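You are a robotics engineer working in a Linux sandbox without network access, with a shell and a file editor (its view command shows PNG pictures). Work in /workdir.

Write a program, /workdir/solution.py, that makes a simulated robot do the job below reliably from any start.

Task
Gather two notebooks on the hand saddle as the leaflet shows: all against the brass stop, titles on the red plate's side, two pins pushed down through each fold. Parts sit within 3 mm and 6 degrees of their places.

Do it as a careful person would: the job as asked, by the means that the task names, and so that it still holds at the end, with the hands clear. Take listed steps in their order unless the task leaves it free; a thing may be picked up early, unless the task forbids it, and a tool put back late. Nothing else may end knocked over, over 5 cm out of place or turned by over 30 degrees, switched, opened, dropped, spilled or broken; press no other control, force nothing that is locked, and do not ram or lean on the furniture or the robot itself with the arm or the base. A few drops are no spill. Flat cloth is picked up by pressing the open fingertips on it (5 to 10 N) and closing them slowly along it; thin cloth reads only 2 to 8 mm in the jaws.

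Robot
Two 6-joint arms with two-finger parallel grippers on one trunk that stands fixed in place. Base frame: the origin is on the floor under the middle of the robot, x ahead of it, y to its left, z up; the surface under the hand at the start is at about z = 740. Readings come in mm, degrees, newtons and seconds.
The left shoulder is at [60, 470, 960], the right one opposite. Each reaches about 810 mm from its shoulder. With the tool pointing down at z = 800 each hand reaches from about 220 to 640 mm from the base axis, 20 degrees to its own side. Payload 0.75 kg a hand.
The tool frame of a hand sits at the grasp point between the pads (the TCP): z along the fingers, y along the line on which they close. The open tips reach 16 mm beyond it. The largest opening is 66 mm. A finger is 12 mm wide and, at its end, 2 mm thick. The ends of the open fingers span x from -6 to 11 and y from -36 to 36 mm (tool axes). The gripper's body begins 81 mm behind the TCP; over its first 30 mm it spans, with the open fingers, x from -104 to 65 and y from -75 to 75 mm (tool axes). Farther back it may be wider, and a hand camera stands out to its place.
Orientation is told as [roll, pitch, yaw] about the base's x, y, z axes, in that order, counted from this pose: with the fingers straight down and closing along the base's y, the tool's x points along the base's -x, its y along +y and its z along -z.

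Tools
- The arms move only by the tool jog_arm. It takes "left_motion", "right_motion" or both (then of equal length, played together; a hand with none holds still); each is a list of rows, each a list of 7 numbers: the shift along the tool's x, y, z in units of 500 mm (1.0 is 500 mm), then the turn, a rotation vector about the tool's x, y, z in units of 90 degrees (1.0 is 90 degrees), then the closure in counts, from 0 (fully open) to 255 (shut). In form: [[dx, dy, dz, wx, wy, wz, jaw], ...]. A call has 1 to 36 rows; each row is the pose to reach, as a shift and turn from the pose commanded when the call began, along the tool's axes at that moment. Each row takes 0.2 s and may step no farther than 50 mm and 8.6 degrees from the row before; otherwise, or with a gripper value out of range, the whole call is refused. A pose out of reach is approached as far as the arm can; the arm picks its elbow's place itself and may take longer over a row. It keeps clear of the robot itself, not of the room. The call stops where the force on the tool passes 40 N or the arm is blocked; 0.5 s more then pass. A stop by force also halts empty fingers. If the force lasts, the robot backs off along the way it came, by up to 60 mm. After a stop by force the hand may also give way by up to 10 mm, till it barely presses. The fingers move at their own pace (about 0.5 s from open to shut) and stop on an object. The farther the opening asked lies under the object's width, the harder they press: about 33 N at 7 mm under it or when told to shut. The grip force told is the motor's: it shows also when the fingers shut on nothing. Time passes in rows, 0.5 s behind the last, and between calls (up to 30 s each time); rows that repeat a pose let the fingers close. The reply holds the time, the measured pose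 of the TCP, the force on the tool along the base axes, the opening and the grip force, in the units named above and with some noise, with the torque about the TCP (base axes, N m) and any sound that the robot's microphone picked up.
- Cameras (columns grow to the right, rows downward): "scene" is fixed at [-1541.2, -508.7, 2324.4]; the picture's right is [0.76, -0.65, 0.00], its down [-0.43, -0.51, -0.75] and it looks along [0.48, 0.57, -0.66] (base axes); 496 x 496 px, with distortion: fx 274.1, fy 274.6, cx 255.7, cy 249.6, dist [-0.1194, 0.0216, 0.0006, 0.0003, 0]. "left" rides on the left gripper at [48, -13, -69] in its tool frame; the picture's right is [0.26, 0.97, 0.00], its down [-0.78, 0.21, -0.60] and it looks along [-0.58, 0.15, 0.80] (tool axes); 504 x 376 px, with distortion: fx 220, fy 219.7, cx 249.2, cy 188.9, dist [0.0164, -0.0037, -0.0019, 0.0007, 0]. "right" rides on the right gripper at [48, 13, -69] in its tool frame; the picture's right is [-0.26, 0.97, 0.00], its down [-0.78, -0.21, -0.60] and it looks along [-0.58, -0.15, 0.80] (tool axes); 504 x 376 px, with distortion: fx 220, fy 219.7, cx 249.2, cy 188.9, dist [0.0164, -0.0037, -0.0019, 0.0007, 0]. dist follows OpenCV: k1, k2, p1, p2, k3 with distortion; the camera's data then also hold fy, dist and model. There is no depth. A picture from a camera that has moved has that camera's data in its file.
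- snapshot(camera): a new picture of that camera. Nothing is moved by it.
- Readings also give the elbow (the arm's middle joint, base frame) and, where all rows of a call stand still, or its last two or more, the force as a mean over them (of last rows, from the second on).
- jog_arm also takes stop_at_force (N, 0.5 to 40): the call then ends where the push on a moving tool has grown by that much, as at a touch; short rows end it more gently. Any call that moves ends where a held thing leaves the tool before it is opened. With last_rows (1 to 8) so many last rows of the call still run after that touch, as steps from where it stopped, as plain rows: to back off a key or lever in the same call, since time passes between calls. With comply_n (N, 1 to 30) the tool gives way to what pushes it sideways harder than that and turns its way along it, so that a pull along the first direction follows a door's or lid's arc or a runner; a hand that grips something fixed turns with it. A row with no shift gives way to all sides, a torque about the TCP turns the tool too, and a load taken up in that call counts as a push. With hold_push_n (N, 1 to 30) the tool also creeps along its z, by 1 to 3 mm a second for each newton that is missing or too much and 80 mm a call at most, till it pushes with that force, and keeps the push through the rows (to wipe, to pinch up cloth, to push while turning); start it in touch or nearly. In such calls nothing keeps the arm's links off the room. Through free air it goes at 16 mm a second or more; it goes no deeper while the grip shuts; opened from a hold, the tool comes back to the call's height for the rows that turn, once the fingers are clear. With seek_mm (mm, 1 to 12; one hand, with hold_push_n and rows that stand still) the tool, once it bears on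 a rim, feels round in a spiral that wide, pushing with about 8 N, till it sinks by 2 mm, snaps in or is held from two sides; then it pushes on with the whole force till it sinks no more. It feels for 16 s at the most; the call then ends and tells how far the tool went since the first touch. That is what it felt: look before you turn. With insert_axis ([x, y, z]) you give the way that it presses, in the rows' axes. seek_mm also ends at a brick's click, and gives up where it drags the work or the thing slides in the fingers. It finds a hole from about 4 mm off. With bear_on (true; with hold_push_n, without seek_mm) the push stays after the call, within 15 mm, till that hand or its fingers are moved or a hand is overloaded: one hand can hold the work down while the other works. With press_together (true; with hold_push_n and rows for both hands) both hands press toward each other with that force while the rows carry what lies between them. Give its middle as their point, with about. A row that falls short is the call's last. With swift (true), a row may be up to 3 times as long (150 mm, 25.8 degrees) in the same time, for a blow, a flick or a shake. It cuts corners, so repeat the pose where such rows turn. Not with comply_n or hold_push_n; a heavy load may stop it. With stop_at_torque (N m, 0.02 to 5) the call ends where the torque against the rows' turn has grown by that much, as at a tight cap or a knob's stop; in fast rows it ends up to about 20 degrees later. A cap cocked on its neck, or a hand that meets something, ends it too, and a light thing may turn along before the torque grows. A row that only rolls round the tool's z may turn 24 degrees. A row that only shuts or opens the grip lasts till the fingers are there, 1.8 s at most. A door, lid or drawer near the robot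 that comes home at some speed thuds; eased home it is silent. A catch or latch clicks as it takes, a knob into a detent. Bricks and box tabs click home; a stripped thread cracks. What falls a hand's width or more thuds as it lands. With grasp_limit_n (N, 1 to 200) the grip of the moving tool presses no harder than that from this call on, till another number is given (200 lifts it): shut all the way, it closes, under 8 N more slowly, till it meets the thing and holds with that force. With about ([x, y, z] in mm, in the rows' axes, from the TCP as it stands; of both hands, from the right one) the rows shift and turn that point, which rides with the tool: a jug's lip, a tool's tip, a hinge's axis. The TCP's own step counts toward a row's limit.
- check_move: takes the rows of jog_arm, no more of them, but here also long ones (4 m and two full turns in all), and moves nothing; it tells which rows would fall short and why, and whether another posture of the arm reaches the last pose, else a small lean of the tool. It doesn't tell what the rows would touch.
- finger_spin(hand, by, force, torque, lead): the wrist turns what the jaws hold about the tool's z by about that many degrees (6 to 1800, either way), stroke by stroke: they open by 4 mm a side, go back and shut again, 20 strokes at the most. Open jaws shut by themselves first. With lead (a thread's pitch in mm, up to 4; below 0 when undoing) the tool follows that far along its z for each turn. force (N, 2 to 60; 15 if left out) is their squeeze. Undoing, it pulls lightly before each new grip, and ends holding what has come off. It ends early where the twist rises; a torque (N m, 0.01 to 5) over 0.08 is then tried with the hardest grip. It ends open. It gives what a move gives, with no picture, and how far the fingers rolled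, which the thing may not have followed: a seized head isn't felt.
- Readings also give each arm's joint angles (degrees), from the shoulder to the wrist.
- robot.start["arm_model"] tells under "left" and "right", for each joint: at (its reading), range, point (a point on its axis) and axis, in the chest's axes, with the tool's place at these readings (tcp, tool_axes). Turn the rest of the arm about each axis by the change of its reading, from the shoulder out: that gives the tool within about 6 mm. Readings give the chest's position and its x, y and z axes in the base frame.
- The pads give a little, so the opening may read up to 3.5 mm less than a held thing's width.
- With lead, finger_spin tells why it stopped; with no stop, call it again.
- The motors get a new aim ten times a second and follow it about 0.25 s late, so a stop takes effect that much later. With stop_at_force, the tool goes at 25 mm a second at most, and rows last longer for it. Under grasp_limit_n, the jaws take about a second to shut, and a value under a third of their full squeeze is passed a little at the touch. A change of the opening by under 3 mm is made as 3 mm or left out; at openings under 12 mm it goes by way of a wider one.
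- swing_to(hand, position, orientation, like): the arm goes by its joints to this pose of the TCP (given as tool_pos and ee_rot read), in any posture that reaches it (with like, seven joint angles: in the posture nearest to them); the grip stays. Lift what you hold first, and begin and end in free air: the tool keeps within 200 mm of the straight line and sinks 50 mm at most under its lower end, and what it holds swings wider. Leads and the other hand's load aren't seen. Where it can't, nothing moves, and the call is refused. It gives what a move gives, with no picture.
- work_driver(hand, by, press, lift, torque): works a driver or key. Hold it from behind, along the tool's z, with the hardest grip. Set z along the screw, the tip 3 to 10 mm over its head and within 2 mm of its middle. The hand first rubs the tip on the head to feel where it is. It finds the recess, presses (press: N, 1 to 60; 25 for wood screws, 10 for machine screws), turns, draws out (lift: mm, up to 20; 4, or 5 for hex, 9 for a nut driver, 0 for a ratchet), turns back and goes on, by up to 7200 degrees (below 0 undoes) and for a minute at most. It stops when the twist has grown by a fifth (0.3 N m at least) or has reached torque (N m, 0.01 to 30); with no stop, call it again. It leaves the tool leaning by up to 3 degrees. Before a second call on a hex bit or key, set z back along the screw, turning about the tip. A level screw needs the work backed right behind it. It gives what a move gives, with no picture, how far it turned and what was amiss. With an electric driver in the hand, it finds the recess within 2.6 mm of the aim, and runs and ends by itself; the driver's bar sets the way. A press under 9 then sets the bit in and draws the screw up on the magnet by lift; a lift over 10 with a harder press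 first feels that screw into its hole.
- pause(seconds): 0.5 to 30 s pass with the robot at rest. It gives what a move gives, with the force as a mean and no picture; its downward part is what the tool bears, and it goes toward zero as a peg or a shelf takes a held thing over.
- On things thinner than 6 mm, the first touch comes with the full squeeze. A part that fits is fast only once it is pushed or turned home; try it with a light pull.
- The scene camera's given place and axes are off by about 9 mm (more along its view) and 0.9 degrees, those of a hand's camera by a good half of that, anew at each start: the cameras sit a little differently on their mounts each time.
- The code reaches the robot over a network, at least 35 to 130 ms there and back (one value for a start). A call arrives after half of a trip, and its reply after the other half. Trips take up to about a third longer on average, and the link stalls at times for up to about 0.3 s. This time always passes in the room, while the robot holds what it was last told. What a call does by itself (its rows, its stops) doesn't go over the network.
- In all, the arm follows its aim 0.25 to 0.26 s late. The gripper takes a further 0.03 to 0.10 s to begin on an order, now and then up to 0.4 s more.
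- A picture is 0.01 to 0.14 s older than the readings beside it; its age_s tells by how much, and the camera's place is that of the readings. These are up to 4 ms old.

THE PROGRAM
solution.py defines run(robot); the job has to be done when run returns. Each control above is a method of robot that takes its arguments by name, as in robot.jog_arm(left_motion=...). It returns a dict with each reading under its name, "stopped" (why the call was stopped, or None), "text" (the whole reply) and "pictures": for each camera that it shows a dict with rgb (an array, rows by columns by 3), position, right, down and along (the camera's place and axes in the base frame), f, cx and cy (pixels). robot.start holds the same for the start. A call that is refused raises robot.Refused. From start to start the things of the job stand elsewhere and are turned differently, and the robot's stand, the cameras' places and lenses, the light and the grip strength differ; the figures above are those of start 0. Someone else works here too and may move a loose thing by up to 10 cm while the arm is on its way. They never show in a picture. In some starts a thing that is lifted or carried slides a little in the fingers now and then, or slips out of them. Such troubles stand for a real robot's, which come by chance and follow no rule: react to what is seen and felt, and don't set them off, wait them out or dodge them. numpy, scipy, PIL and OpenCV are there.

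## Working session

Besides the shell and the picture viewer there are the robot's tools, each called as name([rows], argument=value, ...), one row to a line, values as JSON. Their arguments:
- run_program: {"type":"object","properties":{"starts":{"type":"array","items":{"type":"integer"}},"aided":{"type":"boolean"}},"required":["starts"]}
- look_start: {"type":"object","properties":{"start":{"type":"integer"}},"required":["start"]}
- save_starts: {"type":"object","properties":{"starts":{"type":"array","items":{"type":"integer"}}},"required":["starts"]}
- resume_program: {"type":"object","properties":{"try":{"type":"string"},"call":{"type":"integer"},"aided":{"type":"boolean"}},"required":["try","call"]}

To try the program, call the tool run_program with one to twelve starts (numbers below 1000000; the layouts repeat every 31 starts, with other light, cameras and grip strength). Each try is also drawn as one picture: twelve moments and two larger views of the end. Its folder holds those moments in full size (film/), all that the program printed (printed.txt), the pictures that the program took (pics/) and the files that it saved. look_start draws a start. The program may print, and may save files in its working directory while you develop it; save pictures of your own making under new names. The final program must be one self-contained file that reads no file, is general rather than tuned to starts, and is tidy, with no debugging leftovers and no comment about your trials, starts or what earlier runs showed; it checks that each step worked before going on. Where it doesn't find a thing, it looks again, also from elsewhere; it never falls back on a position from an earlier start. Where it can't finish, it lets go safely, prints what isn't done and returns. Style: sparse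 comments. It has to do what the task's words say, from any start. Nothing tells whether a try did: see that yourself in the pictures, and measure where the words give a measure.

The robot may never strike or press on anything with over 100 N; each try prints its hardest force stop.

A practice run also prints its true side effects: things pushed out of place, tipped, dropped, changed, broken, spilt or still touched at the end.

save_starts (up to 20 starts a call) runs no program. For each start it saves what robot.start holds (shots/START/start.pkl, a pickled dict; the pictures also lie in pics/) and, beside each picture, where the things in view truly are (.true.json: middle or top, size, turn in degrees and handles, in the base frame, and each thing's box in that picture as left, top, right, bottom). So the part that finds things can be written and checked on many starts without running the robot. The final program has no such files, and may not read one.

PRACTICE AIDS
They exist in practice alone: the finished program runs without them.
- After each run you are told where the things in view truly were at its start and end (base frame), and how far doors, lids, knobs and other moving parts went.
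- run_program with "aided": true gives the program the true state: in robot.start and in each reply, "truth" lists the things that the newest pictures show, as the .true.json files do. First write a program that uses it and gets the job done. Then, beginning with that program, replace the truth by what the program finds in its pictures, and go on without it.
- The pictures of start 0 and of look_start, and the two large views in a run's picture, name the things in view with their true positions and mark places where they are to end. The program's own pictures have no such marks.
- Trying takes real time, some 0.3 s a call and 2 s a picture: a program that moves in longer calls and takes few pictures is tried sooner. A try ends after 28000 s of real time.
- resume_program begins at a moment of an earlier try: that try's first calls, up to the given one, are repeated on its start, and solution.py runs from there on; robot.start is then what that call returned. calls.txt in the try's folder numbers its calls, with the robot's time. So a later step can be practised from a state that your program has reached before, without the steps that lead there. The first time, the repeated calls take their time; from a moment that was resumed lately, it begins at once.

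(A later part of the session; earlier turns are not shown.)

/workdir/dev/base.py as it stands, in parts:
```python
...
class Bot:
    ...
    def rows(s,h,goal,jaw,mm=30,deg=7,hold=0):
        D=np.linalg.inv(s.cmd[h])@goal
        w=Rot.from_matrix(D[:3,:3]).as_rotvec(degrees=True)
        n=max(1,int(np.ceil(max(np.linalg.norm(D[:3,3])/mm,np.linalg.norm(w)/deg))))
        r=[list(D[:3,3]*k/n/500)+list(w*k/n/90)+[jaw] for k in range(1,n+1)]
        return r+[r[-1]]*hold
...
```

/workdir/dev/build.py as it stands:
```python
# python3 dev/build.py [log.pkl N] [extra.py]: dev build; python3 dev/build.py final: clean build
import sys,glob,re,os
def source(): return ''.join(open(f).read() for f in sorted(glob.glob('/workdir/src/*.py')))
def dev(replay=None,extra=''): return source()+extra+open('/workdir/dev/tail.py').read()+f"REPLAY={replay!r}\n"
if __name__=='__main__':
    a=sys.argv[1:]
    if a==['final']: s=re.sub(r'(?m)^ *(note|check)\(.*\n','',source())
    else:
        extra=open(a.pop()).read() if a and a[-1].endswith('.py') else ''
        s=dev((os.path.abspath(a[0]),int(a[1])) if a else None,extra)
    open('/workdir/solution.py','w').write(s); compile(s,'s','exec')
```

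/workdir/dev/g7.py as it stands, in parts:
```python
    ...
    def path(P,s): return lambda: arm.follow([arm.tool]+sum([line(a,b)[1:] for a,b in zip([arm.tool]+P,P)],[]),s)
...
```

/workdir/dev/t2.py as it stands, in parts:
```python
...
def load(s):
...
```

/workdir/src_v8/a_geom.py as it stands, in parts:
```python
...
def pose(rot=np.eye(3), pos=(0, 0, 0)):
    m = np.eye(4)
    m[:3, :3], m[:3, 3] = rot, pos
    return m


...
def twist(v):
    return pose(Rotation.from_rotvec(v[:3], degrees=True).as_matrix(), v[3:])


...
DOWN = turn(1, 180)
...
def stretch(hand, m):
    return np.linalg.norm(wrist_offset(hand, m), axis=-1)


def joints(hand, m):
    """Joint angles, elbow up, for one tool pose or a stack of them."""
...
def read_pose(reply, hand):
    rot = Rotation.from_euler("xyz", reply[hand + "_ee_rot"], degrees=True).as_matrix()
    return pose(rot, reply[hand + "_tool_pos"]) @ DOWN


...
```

```bash
cd /workdir && cat dev/e10.py; cat > /tmp/q5.py <<'EOF'
import sys,pickle; sys.path[:0]=['.','dev']
import build; exec(build.dev())
L=pickle.load(open(sys.argv[1],'rb'))['log']; hand=sys.argv[2]; np.set_printoptions(precision=2)
prev=None
for k in range(int(sys.argv[3]),int(sys.argv[4])):
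    n,kw,r=L[k]
    if n=='snapshot' or isinstance(r,str): print(k+1,n); continue
    m=read_pose(r,hand); q=joints(hand,m); rows=kw.get(hand+'_motion')
    print(k+1,n[:3],len(rows) if rows else '',(np.array(rows[0][:3])*500).round(1) if rows and len(rows)==4 else '',q-prev if prev is not None else q,m[:3,3].round(1),round(float(stretch(hand,m))),r[hand+'_opening'],(r['stopped'] or '')[:10]); prev=q
EOF
python3 /tmp/q5.py runs/040_start32/log.pkl left 160 222 | sed -E 's/\[ +/[/g; s/ +/ /g; s/0\.00/0/g'
```

```text
# command vs reading of the joints, reconstructed from the rows
import sys,pickle; sys.path[:0]=['/workdir','/workdir/dev']
import build; exec(build.dev())
D=pickle.load(open(f'runs/{sys.argv[1]}/log.pkl','rb')); L=D['log']; a,b=map(int,sys.argv[2:4]); hand=sys.argv[4]
cmd=None; np.set_printoptions(precision=2)
for k,(n,kw,r) in enumerate(L):
    if isinstance(r,str): continue
    if n=='swing_to' and kw['hand']==hand: cmd=pose(Rotation.from_euler('xyz',kw['orientation'],degrees=True).as_matrix(),kw['position'])@DOWN
    if n=='jog_arm' and hand+'_motion' in kw:
        row=np.array(kw[hand+'_motion'][-1]); first=np.array(kw[hand+'_motion'][0]); c0=cmd@twist(np.r_[first[3:6]*90,first[:3]*500]); cmd=cmd@twist(np.r_[row[3:6]*90,row[:3]*500])
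        m=read_pose(r,hand); q=joints(hand,m)
        if a<=k<b:
            load=gravity_load(hand,q); mid=Arm.SAG*load; band=Arm.BAND+Arm.BAND_LOAD*abs(load)
            print(k,len(kw[hand+'_motion']),'q',q[[1,2,4]],'first',(joints(hand,c0)-q0)[[1,2,4]],'q-cmd',(q-joints(hand,cmd))[[1,2,4]],'mid',mid[[1,2]],'band',band[[1,2]],'z',round(m[2,3],1),'st',round(stretch(hand,m)),round(stretch(hand,cmd)))
        q0=q
        if r['stopped']: cmd=forward(hand,q-Arm.SAG*gravity_load(hand,q))
161 jog 6 [24.28 60.79 27.86 -17.33 90.61 91.59] [625.20 280.30 870.80] 599 36.0 
162 snapshot
163 jog 6 [0.16 -1.56 7.75 -0.08 -5.93 2.10] [621.40 280.20 846.30] 592 36.0 
164 snapshot
165 jog 4 [1.70 3.10 10.80] [0.03 0.05 -0.10 -0.07 0.46 0.02] [620.20 280.70 846.40] 592 36.0 
166 jog 4 [-1.40 0.30 1.70] [-0.12 -0.04 -0.96 0.09 0.47 -0.22] [622.30 280.80 851.70] 593 36.0 
167 jog 4 [3.60 2.50 12.40] [0.03 1.41 -1.52 0.06 0.95 -0.20] [621.70 280.60 845.10] 595 36.0 
168 jog 4 [-0.20 0.80 1.10] [-0.01 -0.01 0.01 0.01 0.19 -0.01] [621.10 281.00 845.10] 595 36.0 
169 jog 7 [-0.03 -0.05 0.06 0.19 -0.24 -0.42] [621.60 280.40 845.10] 595 2.9 
170 jog 3 [0.01 0.16 -1.71 0 1.23 0.03] [623.00 279.70 852.40] 596 15.9 
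171 snapshot
172 jog 4 [4.90 0.70 12.10] [-0.02 1.83 -2.21 0.05 1.24 -0.51] [622.90 279.80 845.00] 598 15.9 
173 jog 4 [-0.40 -0.30 1.10] [0.01 -0.13 -0.32 -0.01 0.19 0.07] [623.50 279.40 848.00] 599 15.9 
174 jog 4 [3.10 2.30 12.60] [-0.03 0.38 -0.42 0.01 0.22 -0.04] [623.50 279.70 846.20] 599 15.9 
175 jog 4 [-0.20 0.10 1.80] [0.01 0.11 -0.69 -0.01 0.39 -0.07] [624.20 279.30 848.70] 600 15.9 
176 jog 7 [-0 -0.15 0.39 -0 -0.26 -0.03] [624.10 279.40 848.20] 599 2.9 
177 jog 3 [-0 0.06 -0.13 0 0.07 -0.03] [624.20 279.40 848.30] 599 15.9 
178 snapshot
179 jog 4 [4.30 -5.60 9.00] [-0.01 2.34 -2.91 -0.01 0.25 -0.46] [628.10 277.80 839.20] 601 15.9 
180 jog 4 [-4.30 -1.90 -11.20] [0.02 -0.34 0.48 -0.30 -0.12 0.06] [628.00 278.70 840.50] 601 15.9 
181 jog 4 [0.90 -0.20 -2.60] [0.16 -0.05 0.68 -0.09 -0.36 0.34] [626.70 277.80 837.50] 601 15.9 
182 jog 4 [-4.70 -2.10 -12.70] [0.02 -0.52 -1.88 -0.36 0.99 -0.14] [630.60 277.10 853.20] 602 15.9 
183 jog 7 [-0.02 0.33 -0.74 0.19 0.30 -0.04] [631.00 276.40 853.40] 602 0.0 
184 jog 3 [-0.02 0.48 -1.02 0 0.71 -0.18] [630.90 276.60 853.70] 603 15.9 
185 snapshot
186 jog 4 [3.50 1.50 13.00] [0.01 1.95 -0.48 -0.03 0.30 -0.22] [627.80 278.00 835.90] 603 15.9 
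187 jog 4 [-4.60 -2.30 -13.40] [0.01 -1.23 1.23 -0.03 -0.84 0.20] [629.20 277.40 842.30] 602 15.9 
188 jog 4 [-1.10 0.30 -1.10] [0.01 0.22 0.73 -0.08 -0.36 0.11] [627.80 278.20 836.30] 602 15.9 
189 jog 4 [-4.70 -2.10 -12.80] [-0.02 -0.99 0.99 -0.01 -0.41 -0.02] [628.10 278.40 841.40] 601 15.9 
190 jog 7 [0 -0.33 -1.90 -0.05 1.17 -0.20] [630.60 277.40 854.80] 603 0.0 
191 jog 3 [0.02 0.54 1.52 -0.06 -1.07 0.27] [628.60 278.30 841.30] 602 16.2 
192 snapshot
193 jog 4 [0.80 0.30 -2.20] [-0.02 -0.42 -1.84 0.05 1.30 -0.24] [630.60 277.40 855.30] 603 16.2 
194 jog 4 [3.90 2.70 12.70] [0.03 1.80 -0.21 -0.14 -0.02 -0.15] [628.10 278.70 837.70] 603 16.2 
195 jog 4 [-4.10 -2.30 -12.70] [-0 -0.44 -0.07 -0.01 0.15 0.03] [628.70 278.50 842.70] 603 16.2 
196 jog 4 [-0.60 0 -1.70] [0 0.12 -0.68 -0.01 0.33 -0.17] [629.40 278.20 845.00] 603 16.2 
197 jog 7 [0.02 -1.06 0.61 -0.03 -0.31 0.35] [630.50 277.60 852.90] 603 0.3 
198 jog 3 [-0.01 0.49 -1.25 0.09 0.71 -0.24] [630.80 277.20 854.20] 604 16.2 
199 snapshot
200 jog 4 [6.70 1.20 12.20] [-0 0.36 -3.49 0.11 1.64 -0.76] [634.10 275.20 868.60] 605 16.2 
201 jog 4 [3.30 3.30 15.60] [-0.05 0.33 1.50 0.06 -0.75 0.23] [632.20 276.50 857.20] 604 16.2 
202 jog 4 [5.20 2.90 15.80] [0.02 0.94 -0.83 -0.09 0.38 -0.05] [631.70 276.80 851.80] 605 16.2 
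203 jog 4 [4.10 2.20 13.10] [-0.03 -0.88 -2.23 0.09 1.10 -0.48] [635.20 275.10 872.60] 605 16.2 
204 jog 7 [0.04 0.61 3.05 -0.18 -1.69 0.76] [631.90 276.90 850.40] 604 0.0 
205 jog 3 [-0 -0.12 0.23 0.10 -0.14 -0.05] [631.80 276.60 850.30] 604 15.9 
206 snapshot
207 jog 4 [5.90 2.70 13.00] [0.02 1.57 -8.28 -0.04 3.46 -1.17] [638.60 273.10 877.20] 606 15.9 
208 jog 4 [2.50 5.20 13.60] [-0.18 0.43 0 0.13 1.21 -0.11] [634.70 276.30 872.30] 606 15.9 
209 jog 4 [5.40 2.60 15.40] [0.01 -2.25 8.61 0.21 -4.44 1.38] [630.70 277.70 850.80] 604 15.9 
210 jog 4 [6.40 2.90 15.30] [0.07 0.17 1.04 -0.08 -0.86 0.33] [630.10 277.50 843.70] 604 15.7 
211 jog 7 [-0.03 0.07 0.21 0.01 -0.16 -0.23] [630 277.90 841.90] 604 5.8 
212 jog 3 [0 0 -0.03 -0 0.02 -0.01] [630 277.90 842.00] 604 15.7 
213 snapshot
214 jog 4 [0.80 -0.50 -1.90] [0.05 0.35 0.22 -0.28 -0.12 0.21] [629.30 278.70 837.50] 604 15.7 
215 jog 4 [-2.60 -3.10 -13.50] [0.03 -0.99 1.90 -0.10 -1.09 0.22] [629.10 278.80 838.00] 603 15.7 
216 jog 4 [-1.70 -4.10 -12.70] [0.01 -0.43 0.66 -0.02 -0.65 0.27] [630 278.30 839.10] 602 15.7 
217 jog 4 [-2.10 -2.40 -13.40] [0.03 0.02 1.44 -0.08 -0.77 0.48] [628.00 279.10 831.50] 601 15.7 
218 jog 7 [0.03 -0.27 0.24 -0.01 -0.19 -0.07] [628.30 278.60 833.10] 601 12.5 
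219 jog 3 [-0 -0.26 -1.68 0.17 1.13 -0.32] [630.10 277.20 844.40] 602 16.5 
220 snapshot
221 jog 7 [0.06 -0.82 1.12 -0.11 -0.73 -0.04] [630.50 276.70 847.20] 602 4.1 
222 jog 6 [-0.03 -1.76 1.03 0.09 0.38 -0.25] [629.20 277.30 860] 601 3.5 
```

```bash
cd /workdir && cat > /tmp/q6.py <<'EOF'
import sys,pickle; sys.path[:0]=['.','dev']
import build; exec(build.dev())
L=pickle.load(open(sys.argv[1],'rb'))['log']; hand=sys.argv[2]; np.set_printoptions(precision=2); cmd=None
for k,(n,kw,r) in enumerate(L[:int(sys.argv[4])]):
    if n=='snapshot' or isinstance(r,str): continue
    if n=='swing_to' and kw['hand']==hand: cmd=pose(Rotation.from_euler('xyz',kw['orientation'],degrees=True).as_matrix(),kw['position'])@DOWN; c0=cmd
    if n=='jog_arm' and hand+'_motion' in kw:
        row=np.array(kw[hand+'_motion'][-1]); first=np.array(kw[hand+'_motion'][0]); c0=cmd@twist(np.r_[first[3:6]*90,first[:3]*500]); cmd=cmd@twist(np.r_[row[3:6]*90,row[:3]*500])
    if k>=int(sys.argv[3]): print(k+1,len(kw.get(hand+'_motion',[])),'read',np.array(r[hand+'_joint angles'])[[1,2,3,5]],'ik',joints(hand,read_pose(r,hand))[[1,2,4]],'first',joints(hand,c0)[[1,2,4]],'cmd',joints(hand,cmd)[[1,2,4]],r[hand+'_wrist_force'][2],r['time'])
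EOF
python3 /tmp/q6.py runs/040_start32/log.pkl left 160 192 | sed -E 's/\[ +/[/g; s/ +/ /g; s/0\.00/0/g'
```

```text
161 6 read [60.90 0 27.60 90.70] ik [60.79 27.86 90.61] first [57.58 27.38 89.79] cmd [60.58 26.87 90.98] 0.8 254.4
163 6 read [59.40 0 35.40 84.80] ik [59.24 35.61 84.68] first [58.59 27.46 90.45] cmd [56.99 35.37 84.66] -2.2 256.4
165 4 read [59.30 0 35.50 85.10] ik [59.28 35.51 85.14] first [58.26 34.89 85.15] cmd [58.26 34.59 85.45] -1.8 257.9
166 4 read [59.20 0 34.60 85.50] ik [59.25 34.55 85.61] first [57.77 35.78 84.48] cmd [57.77 35.48 84.78] -0.2 259.3
167 4 read [60.60 0 33.10 86.50] ik [60.65 33.04 86.56] first [59.45 34.66 85.29] cmd [58.37 34.36 85.59] -1.7 260.6
168 4 read [60.60 0 33.10 86.70] ik [60.65 33.05 86.75] first [59.06 33.25 86.61] cmd [59.06 32.95 86.61] -1.8 262.0
169 7 read [60.70 0 33.00 86.60] ik [60.60 33.10 86.50] first [59.06 32.95 86.61] cmd [59.06 32.95 86.61] 0.2 265.7
170 3 read [60.80 0 31.30 87.80] ik [60.76 31.39 87.73] first [59.06 32.95 86.61] cmd [59.06 32.95 86.61] 1.1 267.1
172 4 read [62.70 0 29.00 89.00] ik [62.59 29.18 88.97] first [61.52 30.59 87.79] cmd [60.44 30.28 88.09] -1.3 268.6
173 4 read [62.60 0 28.60 89.30] ik [62.46 28.87 89.16] first [60.90 29.61 88.43] cmd [60.90 29.31 88.73] -0.9 270.0
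174 4 read [62.90 0 28.30 89.50] ik [62.85 28.45 89.38] first [62.22 29.24 88.66] cmd [61.13 28.94 88.96] -1.2 271.4
175 4 read [62.80 0 28.10 89.60] ik [62.95 27.76 89.77] first [61.15 29.25 88.65] cmd [61.15 28.95 88.95] -1.0 272.7
176 7 read [62.80 0 28.20 89.50] ik [62.81 28.15 89.51] first [61.15 28.95 88.95] cmd [61.15 28.95 88.95] -0.6 275.3
177 3 read [62.80 0 28.20 89.50] ik [62.86 28.02 89.58] first [61.15 28.95 88.95] cmd [61.15 28.95 88.95] -1.2 276.6
179 4 read [65.20 0 25.10 89.80] ik [65.20 25.11 89.83] first [63.42 26.38 88.59] cmd [62.33 26.68 88.89] -1.6 278.3
180 4 read [64.90 0 25.50 89.80] ik [64.87 25.59 89.71] first [61.94 25.20 90.03] cmd [63.03 25.20 89.73] -1.2 279.6
181 4 read [64.80 0 26.20 89.40] ik [64.82 26.27 89.36] first [63.07 24.81 90.13] cmd [63.07 25.11 89.83] -3.3 281.0
182 4 read [64.30 0 24.30 90.40] ik [64.30 24.39 90.35] first [61.47 25.77 89.57] cmd [62.56 26.07 89.27] 0.5 282.6
183 7 read [64.60 0 23.80 90.60] ik [64.63 23.66 90.65] first [62.56 26.07 89.27] cmd [62.56 26.07 89.27] 0.1 285.1
184 3 read [64.90 0 23.00 91.10] ik [65.11 22.63 91.36] first [62.56 26.07 89.27] cmd [62.56 26.07 89.27] -0.2 286.5
186 4 read [67.10 0 22.00 91.70] ik [67.07 22.15 91.66] first [65.73 22.33 91.23] cmd [64.63 22.03 91.53] -2.3 288.0
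187 4 read [66.00 0 23.00 91.00] ik [65.84 23.38 90.82] first [63.49 21.67 91.87] cmd [64.59 21.97 91.57] -1.6 289.3
188 4 read [66.10 0 24.00 90.50] ik [66.05 24.11 90.46] first [64.05 22.83 91.17] cmd [64.05 23.13 90.87] -1.7 290.7
189 4 read [65.00 0 25.30 89.90] ik [65.07 25.10 90.04] first [62.59 23.47 90.82] cmd [63.69 23.77 90.52] -1.3 292.1
190 7 read [64.70 0 23.20 91.20] ik [64.74 23.20 91.22] first [63.69 23.77 90.52] cmd [63.69 23.77 90.52] -0.1 294.6
191 3 read [65.20 0 24.90 90] ik [65.28 24.72 90.15] first [63.69 23.77 90.52] cmd [63.69 23.77 90.52] -2.2 296.0
```

```bash
cd /workdir && wc -l src/*.py && cat src/a_geom.py
```

```text
   295 src/a_geom.py
   661 src/b_vision.py
   307 src/c_motion.py
   256 src/d_plan.py
   662 src/e_job.py
  2181 total
"""Gathers two notebooks on the hand saddle and pins them through their folds.

Lengths are in mm and angles in degrees. The hand cameras fit edge models of the
things; one filter keeps their poses together with the errors of both arms.
"""
import copy
import itertools
from collections import namedtuple
from contextlib import suppress

import cv2
import numpy as np
from scipy.ndimage import gaussian_filter1d
from scipy.optimize import least_squares, linear_sum_assignment
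from scipy.spatial import ConvexHull
from scipy.spatial.transform import Rotation

HANDS = ("left", "right")
SIDE = {"left": 1, "right": -1}
TABLE_Z, BOARD_Z = 740.0, 752.0
UPPER_ARM, FOREARM, HAND_LENGTH = np.array([59.55, 0, 300]), 300.0, 199.75
TIP = np.array([3.2, 0, 16])
OPEN = 66.0
REACH = 598.0
JOINT_LOW, JOINT_HIGH = np.array([-175, -104, 2, -175, 0, -175]), np.array([175, 70, 178, 175, 126, 175])

FOLDS = ("section", "cover")
FOLD_LENGTH, FOLD_HEIGHT, FOLD_HOLE = 140.0, 86.0, 35.0
RIDGE_Z, STOP_HALF = 122.4, 4.0
PIN_LENGTH, PIN_HEAD, SHAFT_RADIUS, BLOCK_Z = 60.0, 16.0, 1.2, 774.0
SLOPE = np.tan(np.radians(20))


class Trouble(Exception):
    """A step did not work and may be tried again."""


class Impasse(Exception):
    """The job cannot go on."""


def expect(condition, trouble):
    if not condition:
        raise Trouble(trouble)


# ---------------------------------------------------------------- geometry

def pose(rot=np.eye(3), pos=(0, 0, 0)):
    m = np.eye(4)
    m[:3, :3], m[:3, 3] = rot, pos
    return m


def shift(x=0.0, y=0.0, z=0.0):
    return pose(pos=(x, y, z))


def turn(axis, angle):
    c, s = np.cos(np.radians(angle)), np.sin(np.radians(angle))
    i, j = (axis + 1) % 3, (axis + 2) % 3
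    m = np.eye(4)
    m[i, i], m[i, j], m[j, i], m[j, j] = c, -s, s, c
    return m


def twist(v):
    return pose(Rotation.from_rotvec(v[:3], degrees=True).as_matrix(), v[3:])


def untwist(m):
    return np.r_[Rotation.from_matrix(m[:3, :3]).as_rotvec(degrees=True), m[:3, 3]]


def inv(m):
    return pose(m[:3, :3].T, -m[:3, :3].T @ m[:3, 3])


def apply(m, points):
    return np.asarray(points, float) @ m[:3, :3].T + m[:3, 3]


def blend(a, b, t):
    step = untwist(inv(a) @ b)
    return a @ twist(step * t)


def unit(v):
    return v / np.maximum(np.linalg.norm(v, axis=-1, keepdims=True), 1e-9)


def heading(m):
    return np.degrees(np.arctan2(m[1, 0], m[0, 0]))


def standing(x, y, yaw, z=BOARD_Z):
    return shift(x, y, z) @ turn(2, yaw)


def grid(*axes):
    return np.stack(np.meshgrid(*axes, indexing="ij"), -1).reshape(-1, len(axes)).astype(float)


DOWN = turn(1, 180)


def pointing(pos, yaw, lean=0.0):
    """Tool pose, fingers down; a positive lean takes the wrist to the camera's side."""
    return shift(*pos) @ turn(2, yaw) @ DOWN @ turn(1, -lean)


def shoulder(hand):
    return np.array([60.0, 470.0 * SIDE[hand], 960.0])


def links(hand, q):
    s = -SIDE[hand]
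    upper = shift(*shoulder(hand)) @ turn(2, s * q[0]) @ turn(1, q[1])
    elbow = upper @ shift(*UPPER_ARM) @ turn(1, q[2])
    wrist = elbow @ shift(z=FOREARM) @ turn(2, s * q[3]) @ turn(1, q[4])
    return upper, elbow, wrist, wrist @ turn(2, s * q[5]) @ shift(z=HAND_LENGTH)


def forward(hand, q):
    return links(hand, q)[3]


def wrist_offset(hand, m):
    return m[..., :3, 3] - HAND_LENGTH * m[..., :3, 2] - shoulder(hand)


def stretch(hand, m):
    return np.linalg.norm(wrist_offset(hand, m), axis=-1)


def joints(hand, m):
    """Joint angles, elbow up, for one tool pose or a stack of them."""
    s, w = -SIDE[hand], wrist_offset(hand, m)
    upper, crank = np.linalg.norm(UPPER_ARM), np.arctan2(UPPER_ARM[0], UPPER_ARM[2])
    bend = np.arccos(np.clip(((w * w).sum(-1) - upper ** 2 - FOREARM ** 2) / (2 * upper * FOREARM), -1, 1))
    lift = (np.arctan2(np.hypot(w[..., 0], w[..., 1]), w[..., 2])
            - np.arctan2(FOREARM * np.sin(bend), upper + FOREARM * np.cos(bend)))
    pan = np.arctan2(w[..., 1], w[..., 0])
    r = np.swapaxes(Rotation.from_euler("ZY", np.stack([pan, lift + bend], -1)).as_matrix(), -1, -2) @ m[..., :3, :3]
    return np.degrees(np.stack([s * pan, lift - crank, bend + crank, s * np.arctan2(r[..., 1, 2], r[..., 0, 2]),
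                                np.arccos(np.clip(r[..., 2, 2], -1, 1)), s * np.arctan2(r[..., 2, 1], -r[..., 2, 0])], -1))


def within_reach(hand, m, limit=REACH + 2):
    """The pose, leant about its TCP toward the shoulder as far as is needed to reach it."""
    for _ in range(8):
        excess = stretch(hand, m) - limit
        if excess < 0.05:
            break
        axis = np.cross(m[:3, 2], unit(wrist_offset(hand, m)))
        angle = min(excess / HAND_LENGTH / max(np.linalg.norm(axis), 0.2), 0.3)
        m = pose(Rotation.from_rotvec(unit(axis) * angle).as_matrix() @ m[:3, :3], m[:3, 3])
    return m


def gravity_load(hand, q):
    """Rough weight torque (N m) on each joint."""
    upper, elbow, wrist, tool = links(hand, q)
    masses = [(8.0, upper[:3, 3] / 2 + elbow[:3, 3] / 2), (7.4, elbow[:3, 3] * 0.45 + wrist[:3, 3] * 0.55),
              (7.4, tool[:3, 3] - 120 * tool[:3, 2])]
    load = np.zeros(6)
    for k, (j, link) in enumerate(((1, upper), (2, elbow), (4, wrist))):
        arm = sum(weight * (at - link[:3, 3]) for weight, at in masses[k:])
        load[j] = (arm[0] * link[1, 1] - arm[1] * link[0, 1]) / 1000
    return load


def read_pose(reply, hand):
    rot = Rotation.from_euler("xyz", reply[hand + "_ee_rot"], degrees=True).as_matrix()
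    return pose(rot, reply[hand + "_tool_pos"]) @ DOWN


def camera_pose(picture):
    u, _, vt = np.linalg.svd(np.array([picture["right"], picture["down"], picture["along"]], float).T)
    return pose(u @ vt, picture["position"])


def climb(score, mean, spread, rounds=8, count=600):
    """Cross-entropy search for the arguments with the highest score."""
    rng = np.random.default_rng(0)
    mean, spread = np.array(mean, float), np.array(spread, float)
    best, top, floor = mean, -np.inf, spread * 0.03
    for _ in range(rounds):
        tries = mean + rng.normal(size=(count, len(mean))) * spread
        tries[0] = best
        scores = score(tries)
        order = np.argsort(-scores)
        best, top = tries[order[0]], scores[order[0]]
        elite = tries[order[:max(8, count // 30)]]
        mean, spread = elite[:len(elite) // 2].mean(0), 0.8 * elite.std(0) + 0.15 * spread + floor
    return best, top


# ---------------------------------------------------------------- shapes

class Shape:
    """Edges with the normals of their two faces, the triangles that hide things, and convex hulls."""

    def __init__(self, *prisms):
        self.edges, self.face_a, self.face_b, self.crease, self.triangles = (
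            np.concatenate(part) for part in zip(*prisms))
        self.hulls = [hull(part[0].reshape(-1, 3)) for part in prisms]


def hull(points):
    """Rows of normal and offset, so that the largest product with a point is about its distance."""
    normals = np.unique(np.r_[ConvexHull(points).equations[:, :3], np.eye(3), -np.eye(3)].round(5), axis=0)
    return np.c_[normals, -(points @ normals.T).max(0)]


def prism(profile, x0, x1, place=np.eye(4), creases=(True, True), caps=True):
    a = np.array(profile, float)
    b, n = np.roll(a, -1, 0), len(a)
    normal = unit(np.c_[np.zeros(n), (b - a)[:, 1], -(b - a)[:, 0]]) @ place[:3, :3].T
    along = np.tile(place[:3, 0], (n, 1))
    a0, a1, b0, b1 = (apply(place, np.c_[np.full(n, x), p]) for p in (a, b) for x in (x0, x1))
    edges = np.concatenate([np.stack(pair, 1) for pair in ((a0, a1), (a0, b0), (a1, b1))])
    triangles = [np.stack((a0, a1, b1), 1), np.stack((a0, b1, b0), 1)]
    if caps:
        triangles += [np.array([(p[0], p[i], p[i + 1]) for i in range(1, n - 1)]) for p in (a0, a1)]
    return (edges, np.r_[normal, normal, normal], np.r_[np.roll(normal, 1, 0), -along, along],
            np.repeat(creases, (n, 2 * n)), np.concatenate(triangles))


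def mirrored(half):
    return list(half) + [(-y, z) for y, z in half[::-1] if y]


def fold_shape(foot, card):
    outline = mirrored([(foot - card * 0.94, 0), (foot, card * 0.34), (1.41, 85.0), (0.83, 85.75), (0, FOLD_HEIGHT)])
    return Shape(prism(outline + [(0, 84.4)], -FOLD_LENGTH / 2, FOLD_LENGTH / 2, creases=(False, False), caps=False))


def ring(radius, count=16):
    angles = np.arange(count) * 2 * np.pi / count
    return np.c_[np.cos(angles), np.sin(angles)] * radius


SHAPES = {
    "board": Shape(prism(mirrored([(160, -12), (160, 0)]), -420, 420)),
    "saddle": Shape(prism(mirrored([(54.6, 0), (54.6, 12.6)]), -164.4, 164.4),
                    prism(mirrored([(40.7, 12.6), (1.3, RIDGE_Z)]), -154.8, 154.8),
                    prism(mirrored([(52.5, 12.6), (7.1, 144)]), -3.7, 3.7)),
    "section": fold_shape(32.4, 1.2),
    "cover": fold_shape(32.0, 0.9),
    "pin": Shape(prism(ring(6.4), -PIN_HEAD + 0.15, -0.15, turn(1, -90), creases=(False, False))),
}
TABLE = np.array([(0, 0, 1, -TABLE_Z)])
LEAFLET = hull(np.r_[grid((-300, 300), (220, 520), [-12]), grid((-300, 300), (365, 520), [280])])
AROUND_BOARD = [LEAFLET, hull(grid((-900, -585), (-20, 520), (-12, 280))), np.array([(-1, 0, 0, 640)])]
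ROBOT = [hull(grid((-300, 180), (-650, 650), (740, 840)))] + [hull(grid((0, 130), (400 * s, 540 * s), (840, 1000))) for s in (1, -1)]
PIN_BLOCK = hull(grid((-12, 12), (-12, 12), (-PIN_LENGTH, -38)))


def hidden(eye, points, triangles):
    rays, a = points - eye, triangles[:, 0]
    e1, e2, s = triangles[:, 1] - a, triangles[:, 2] - a, eye - a
    det = -rays @ np.cross(e1, e2).T
    det[np.abs(det) < 1e-9] = 1e-9
    q = np.cross(s, e1)
    u, v, t = rays @ np.cross(e2, s).T / det, rays @ q.T / det, (e2 * q).sum(1) / det
    ahead = (1 - t) * np.linalg.norm(rays, axis=1)[:, None] > 1.0
    return ((u >= 0) & (v >= 0) & (u + v <= 1) & (t > 0) & ahead).any(1)


def finger_hulls(opening):
    """Convex pieces of both fingers, in the tool's frame."""
    blade = [(-1.7, 0, 16), (8.1, 0, 16), (8.1, 2.5, 16), (-1.7, 2.5, 16),
             (-24, 5.8, -45), (20.5, 5.8, -45), (20.5, 28.5, -45), (-24, 28.5, -45)]
    root = [(-19, 4.5, -30), (17.5, 4.5, -30), (17.5, 22, -30), (10, 38, -42), (0, 45, -52),
            (-30, 6, -70), (22, 6, -70), (20, 52, -70), (-30, 52, -70)]
    return [(np.array(piece, float) + (0, opening / 2 - 0.2, 0)) * (1, s, 1) for s in (1, -1) for piece in (blade, root)]


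BODY_BOXES = [grid(*spans) for spans in (((-32, 32), (-75, 75), (-111, -72)), ((-104, 65), (-32, 32), (-125, -81)),
                                         ((34, 66), (-32, 32), (-81, -58)), ((-42, 42), (-42, 42), (-235, -125)))]


def finger_outline(opening):
    """Points on the outline of both fingertips, their tangents and a point inside the finger."""
    y = opening / 2 - 0.2
    lines = [((-1.7, y, 16), (-14.65, y + 3.5, -19), 12), ((-1.7, y, 16), (8.1, y, 16), 5),
             ((8.1, y + 2.33, 16), (13.1, y + 13.1, -9), 12)]
    rows = []
    for s in (1, -1):
        for a, b, count in lines:
            a, b = np.multiply(a, (1, s, 1)), np.multiply(b, (1, s, 1))
            rows += [(a + t * (b - a), unit(b - a), (3, s * (y + 2), 2)) for t in np.linspace(0.15, 0.85, count)]
    return [np.array(column, float) for column in zip(*rows)]
```

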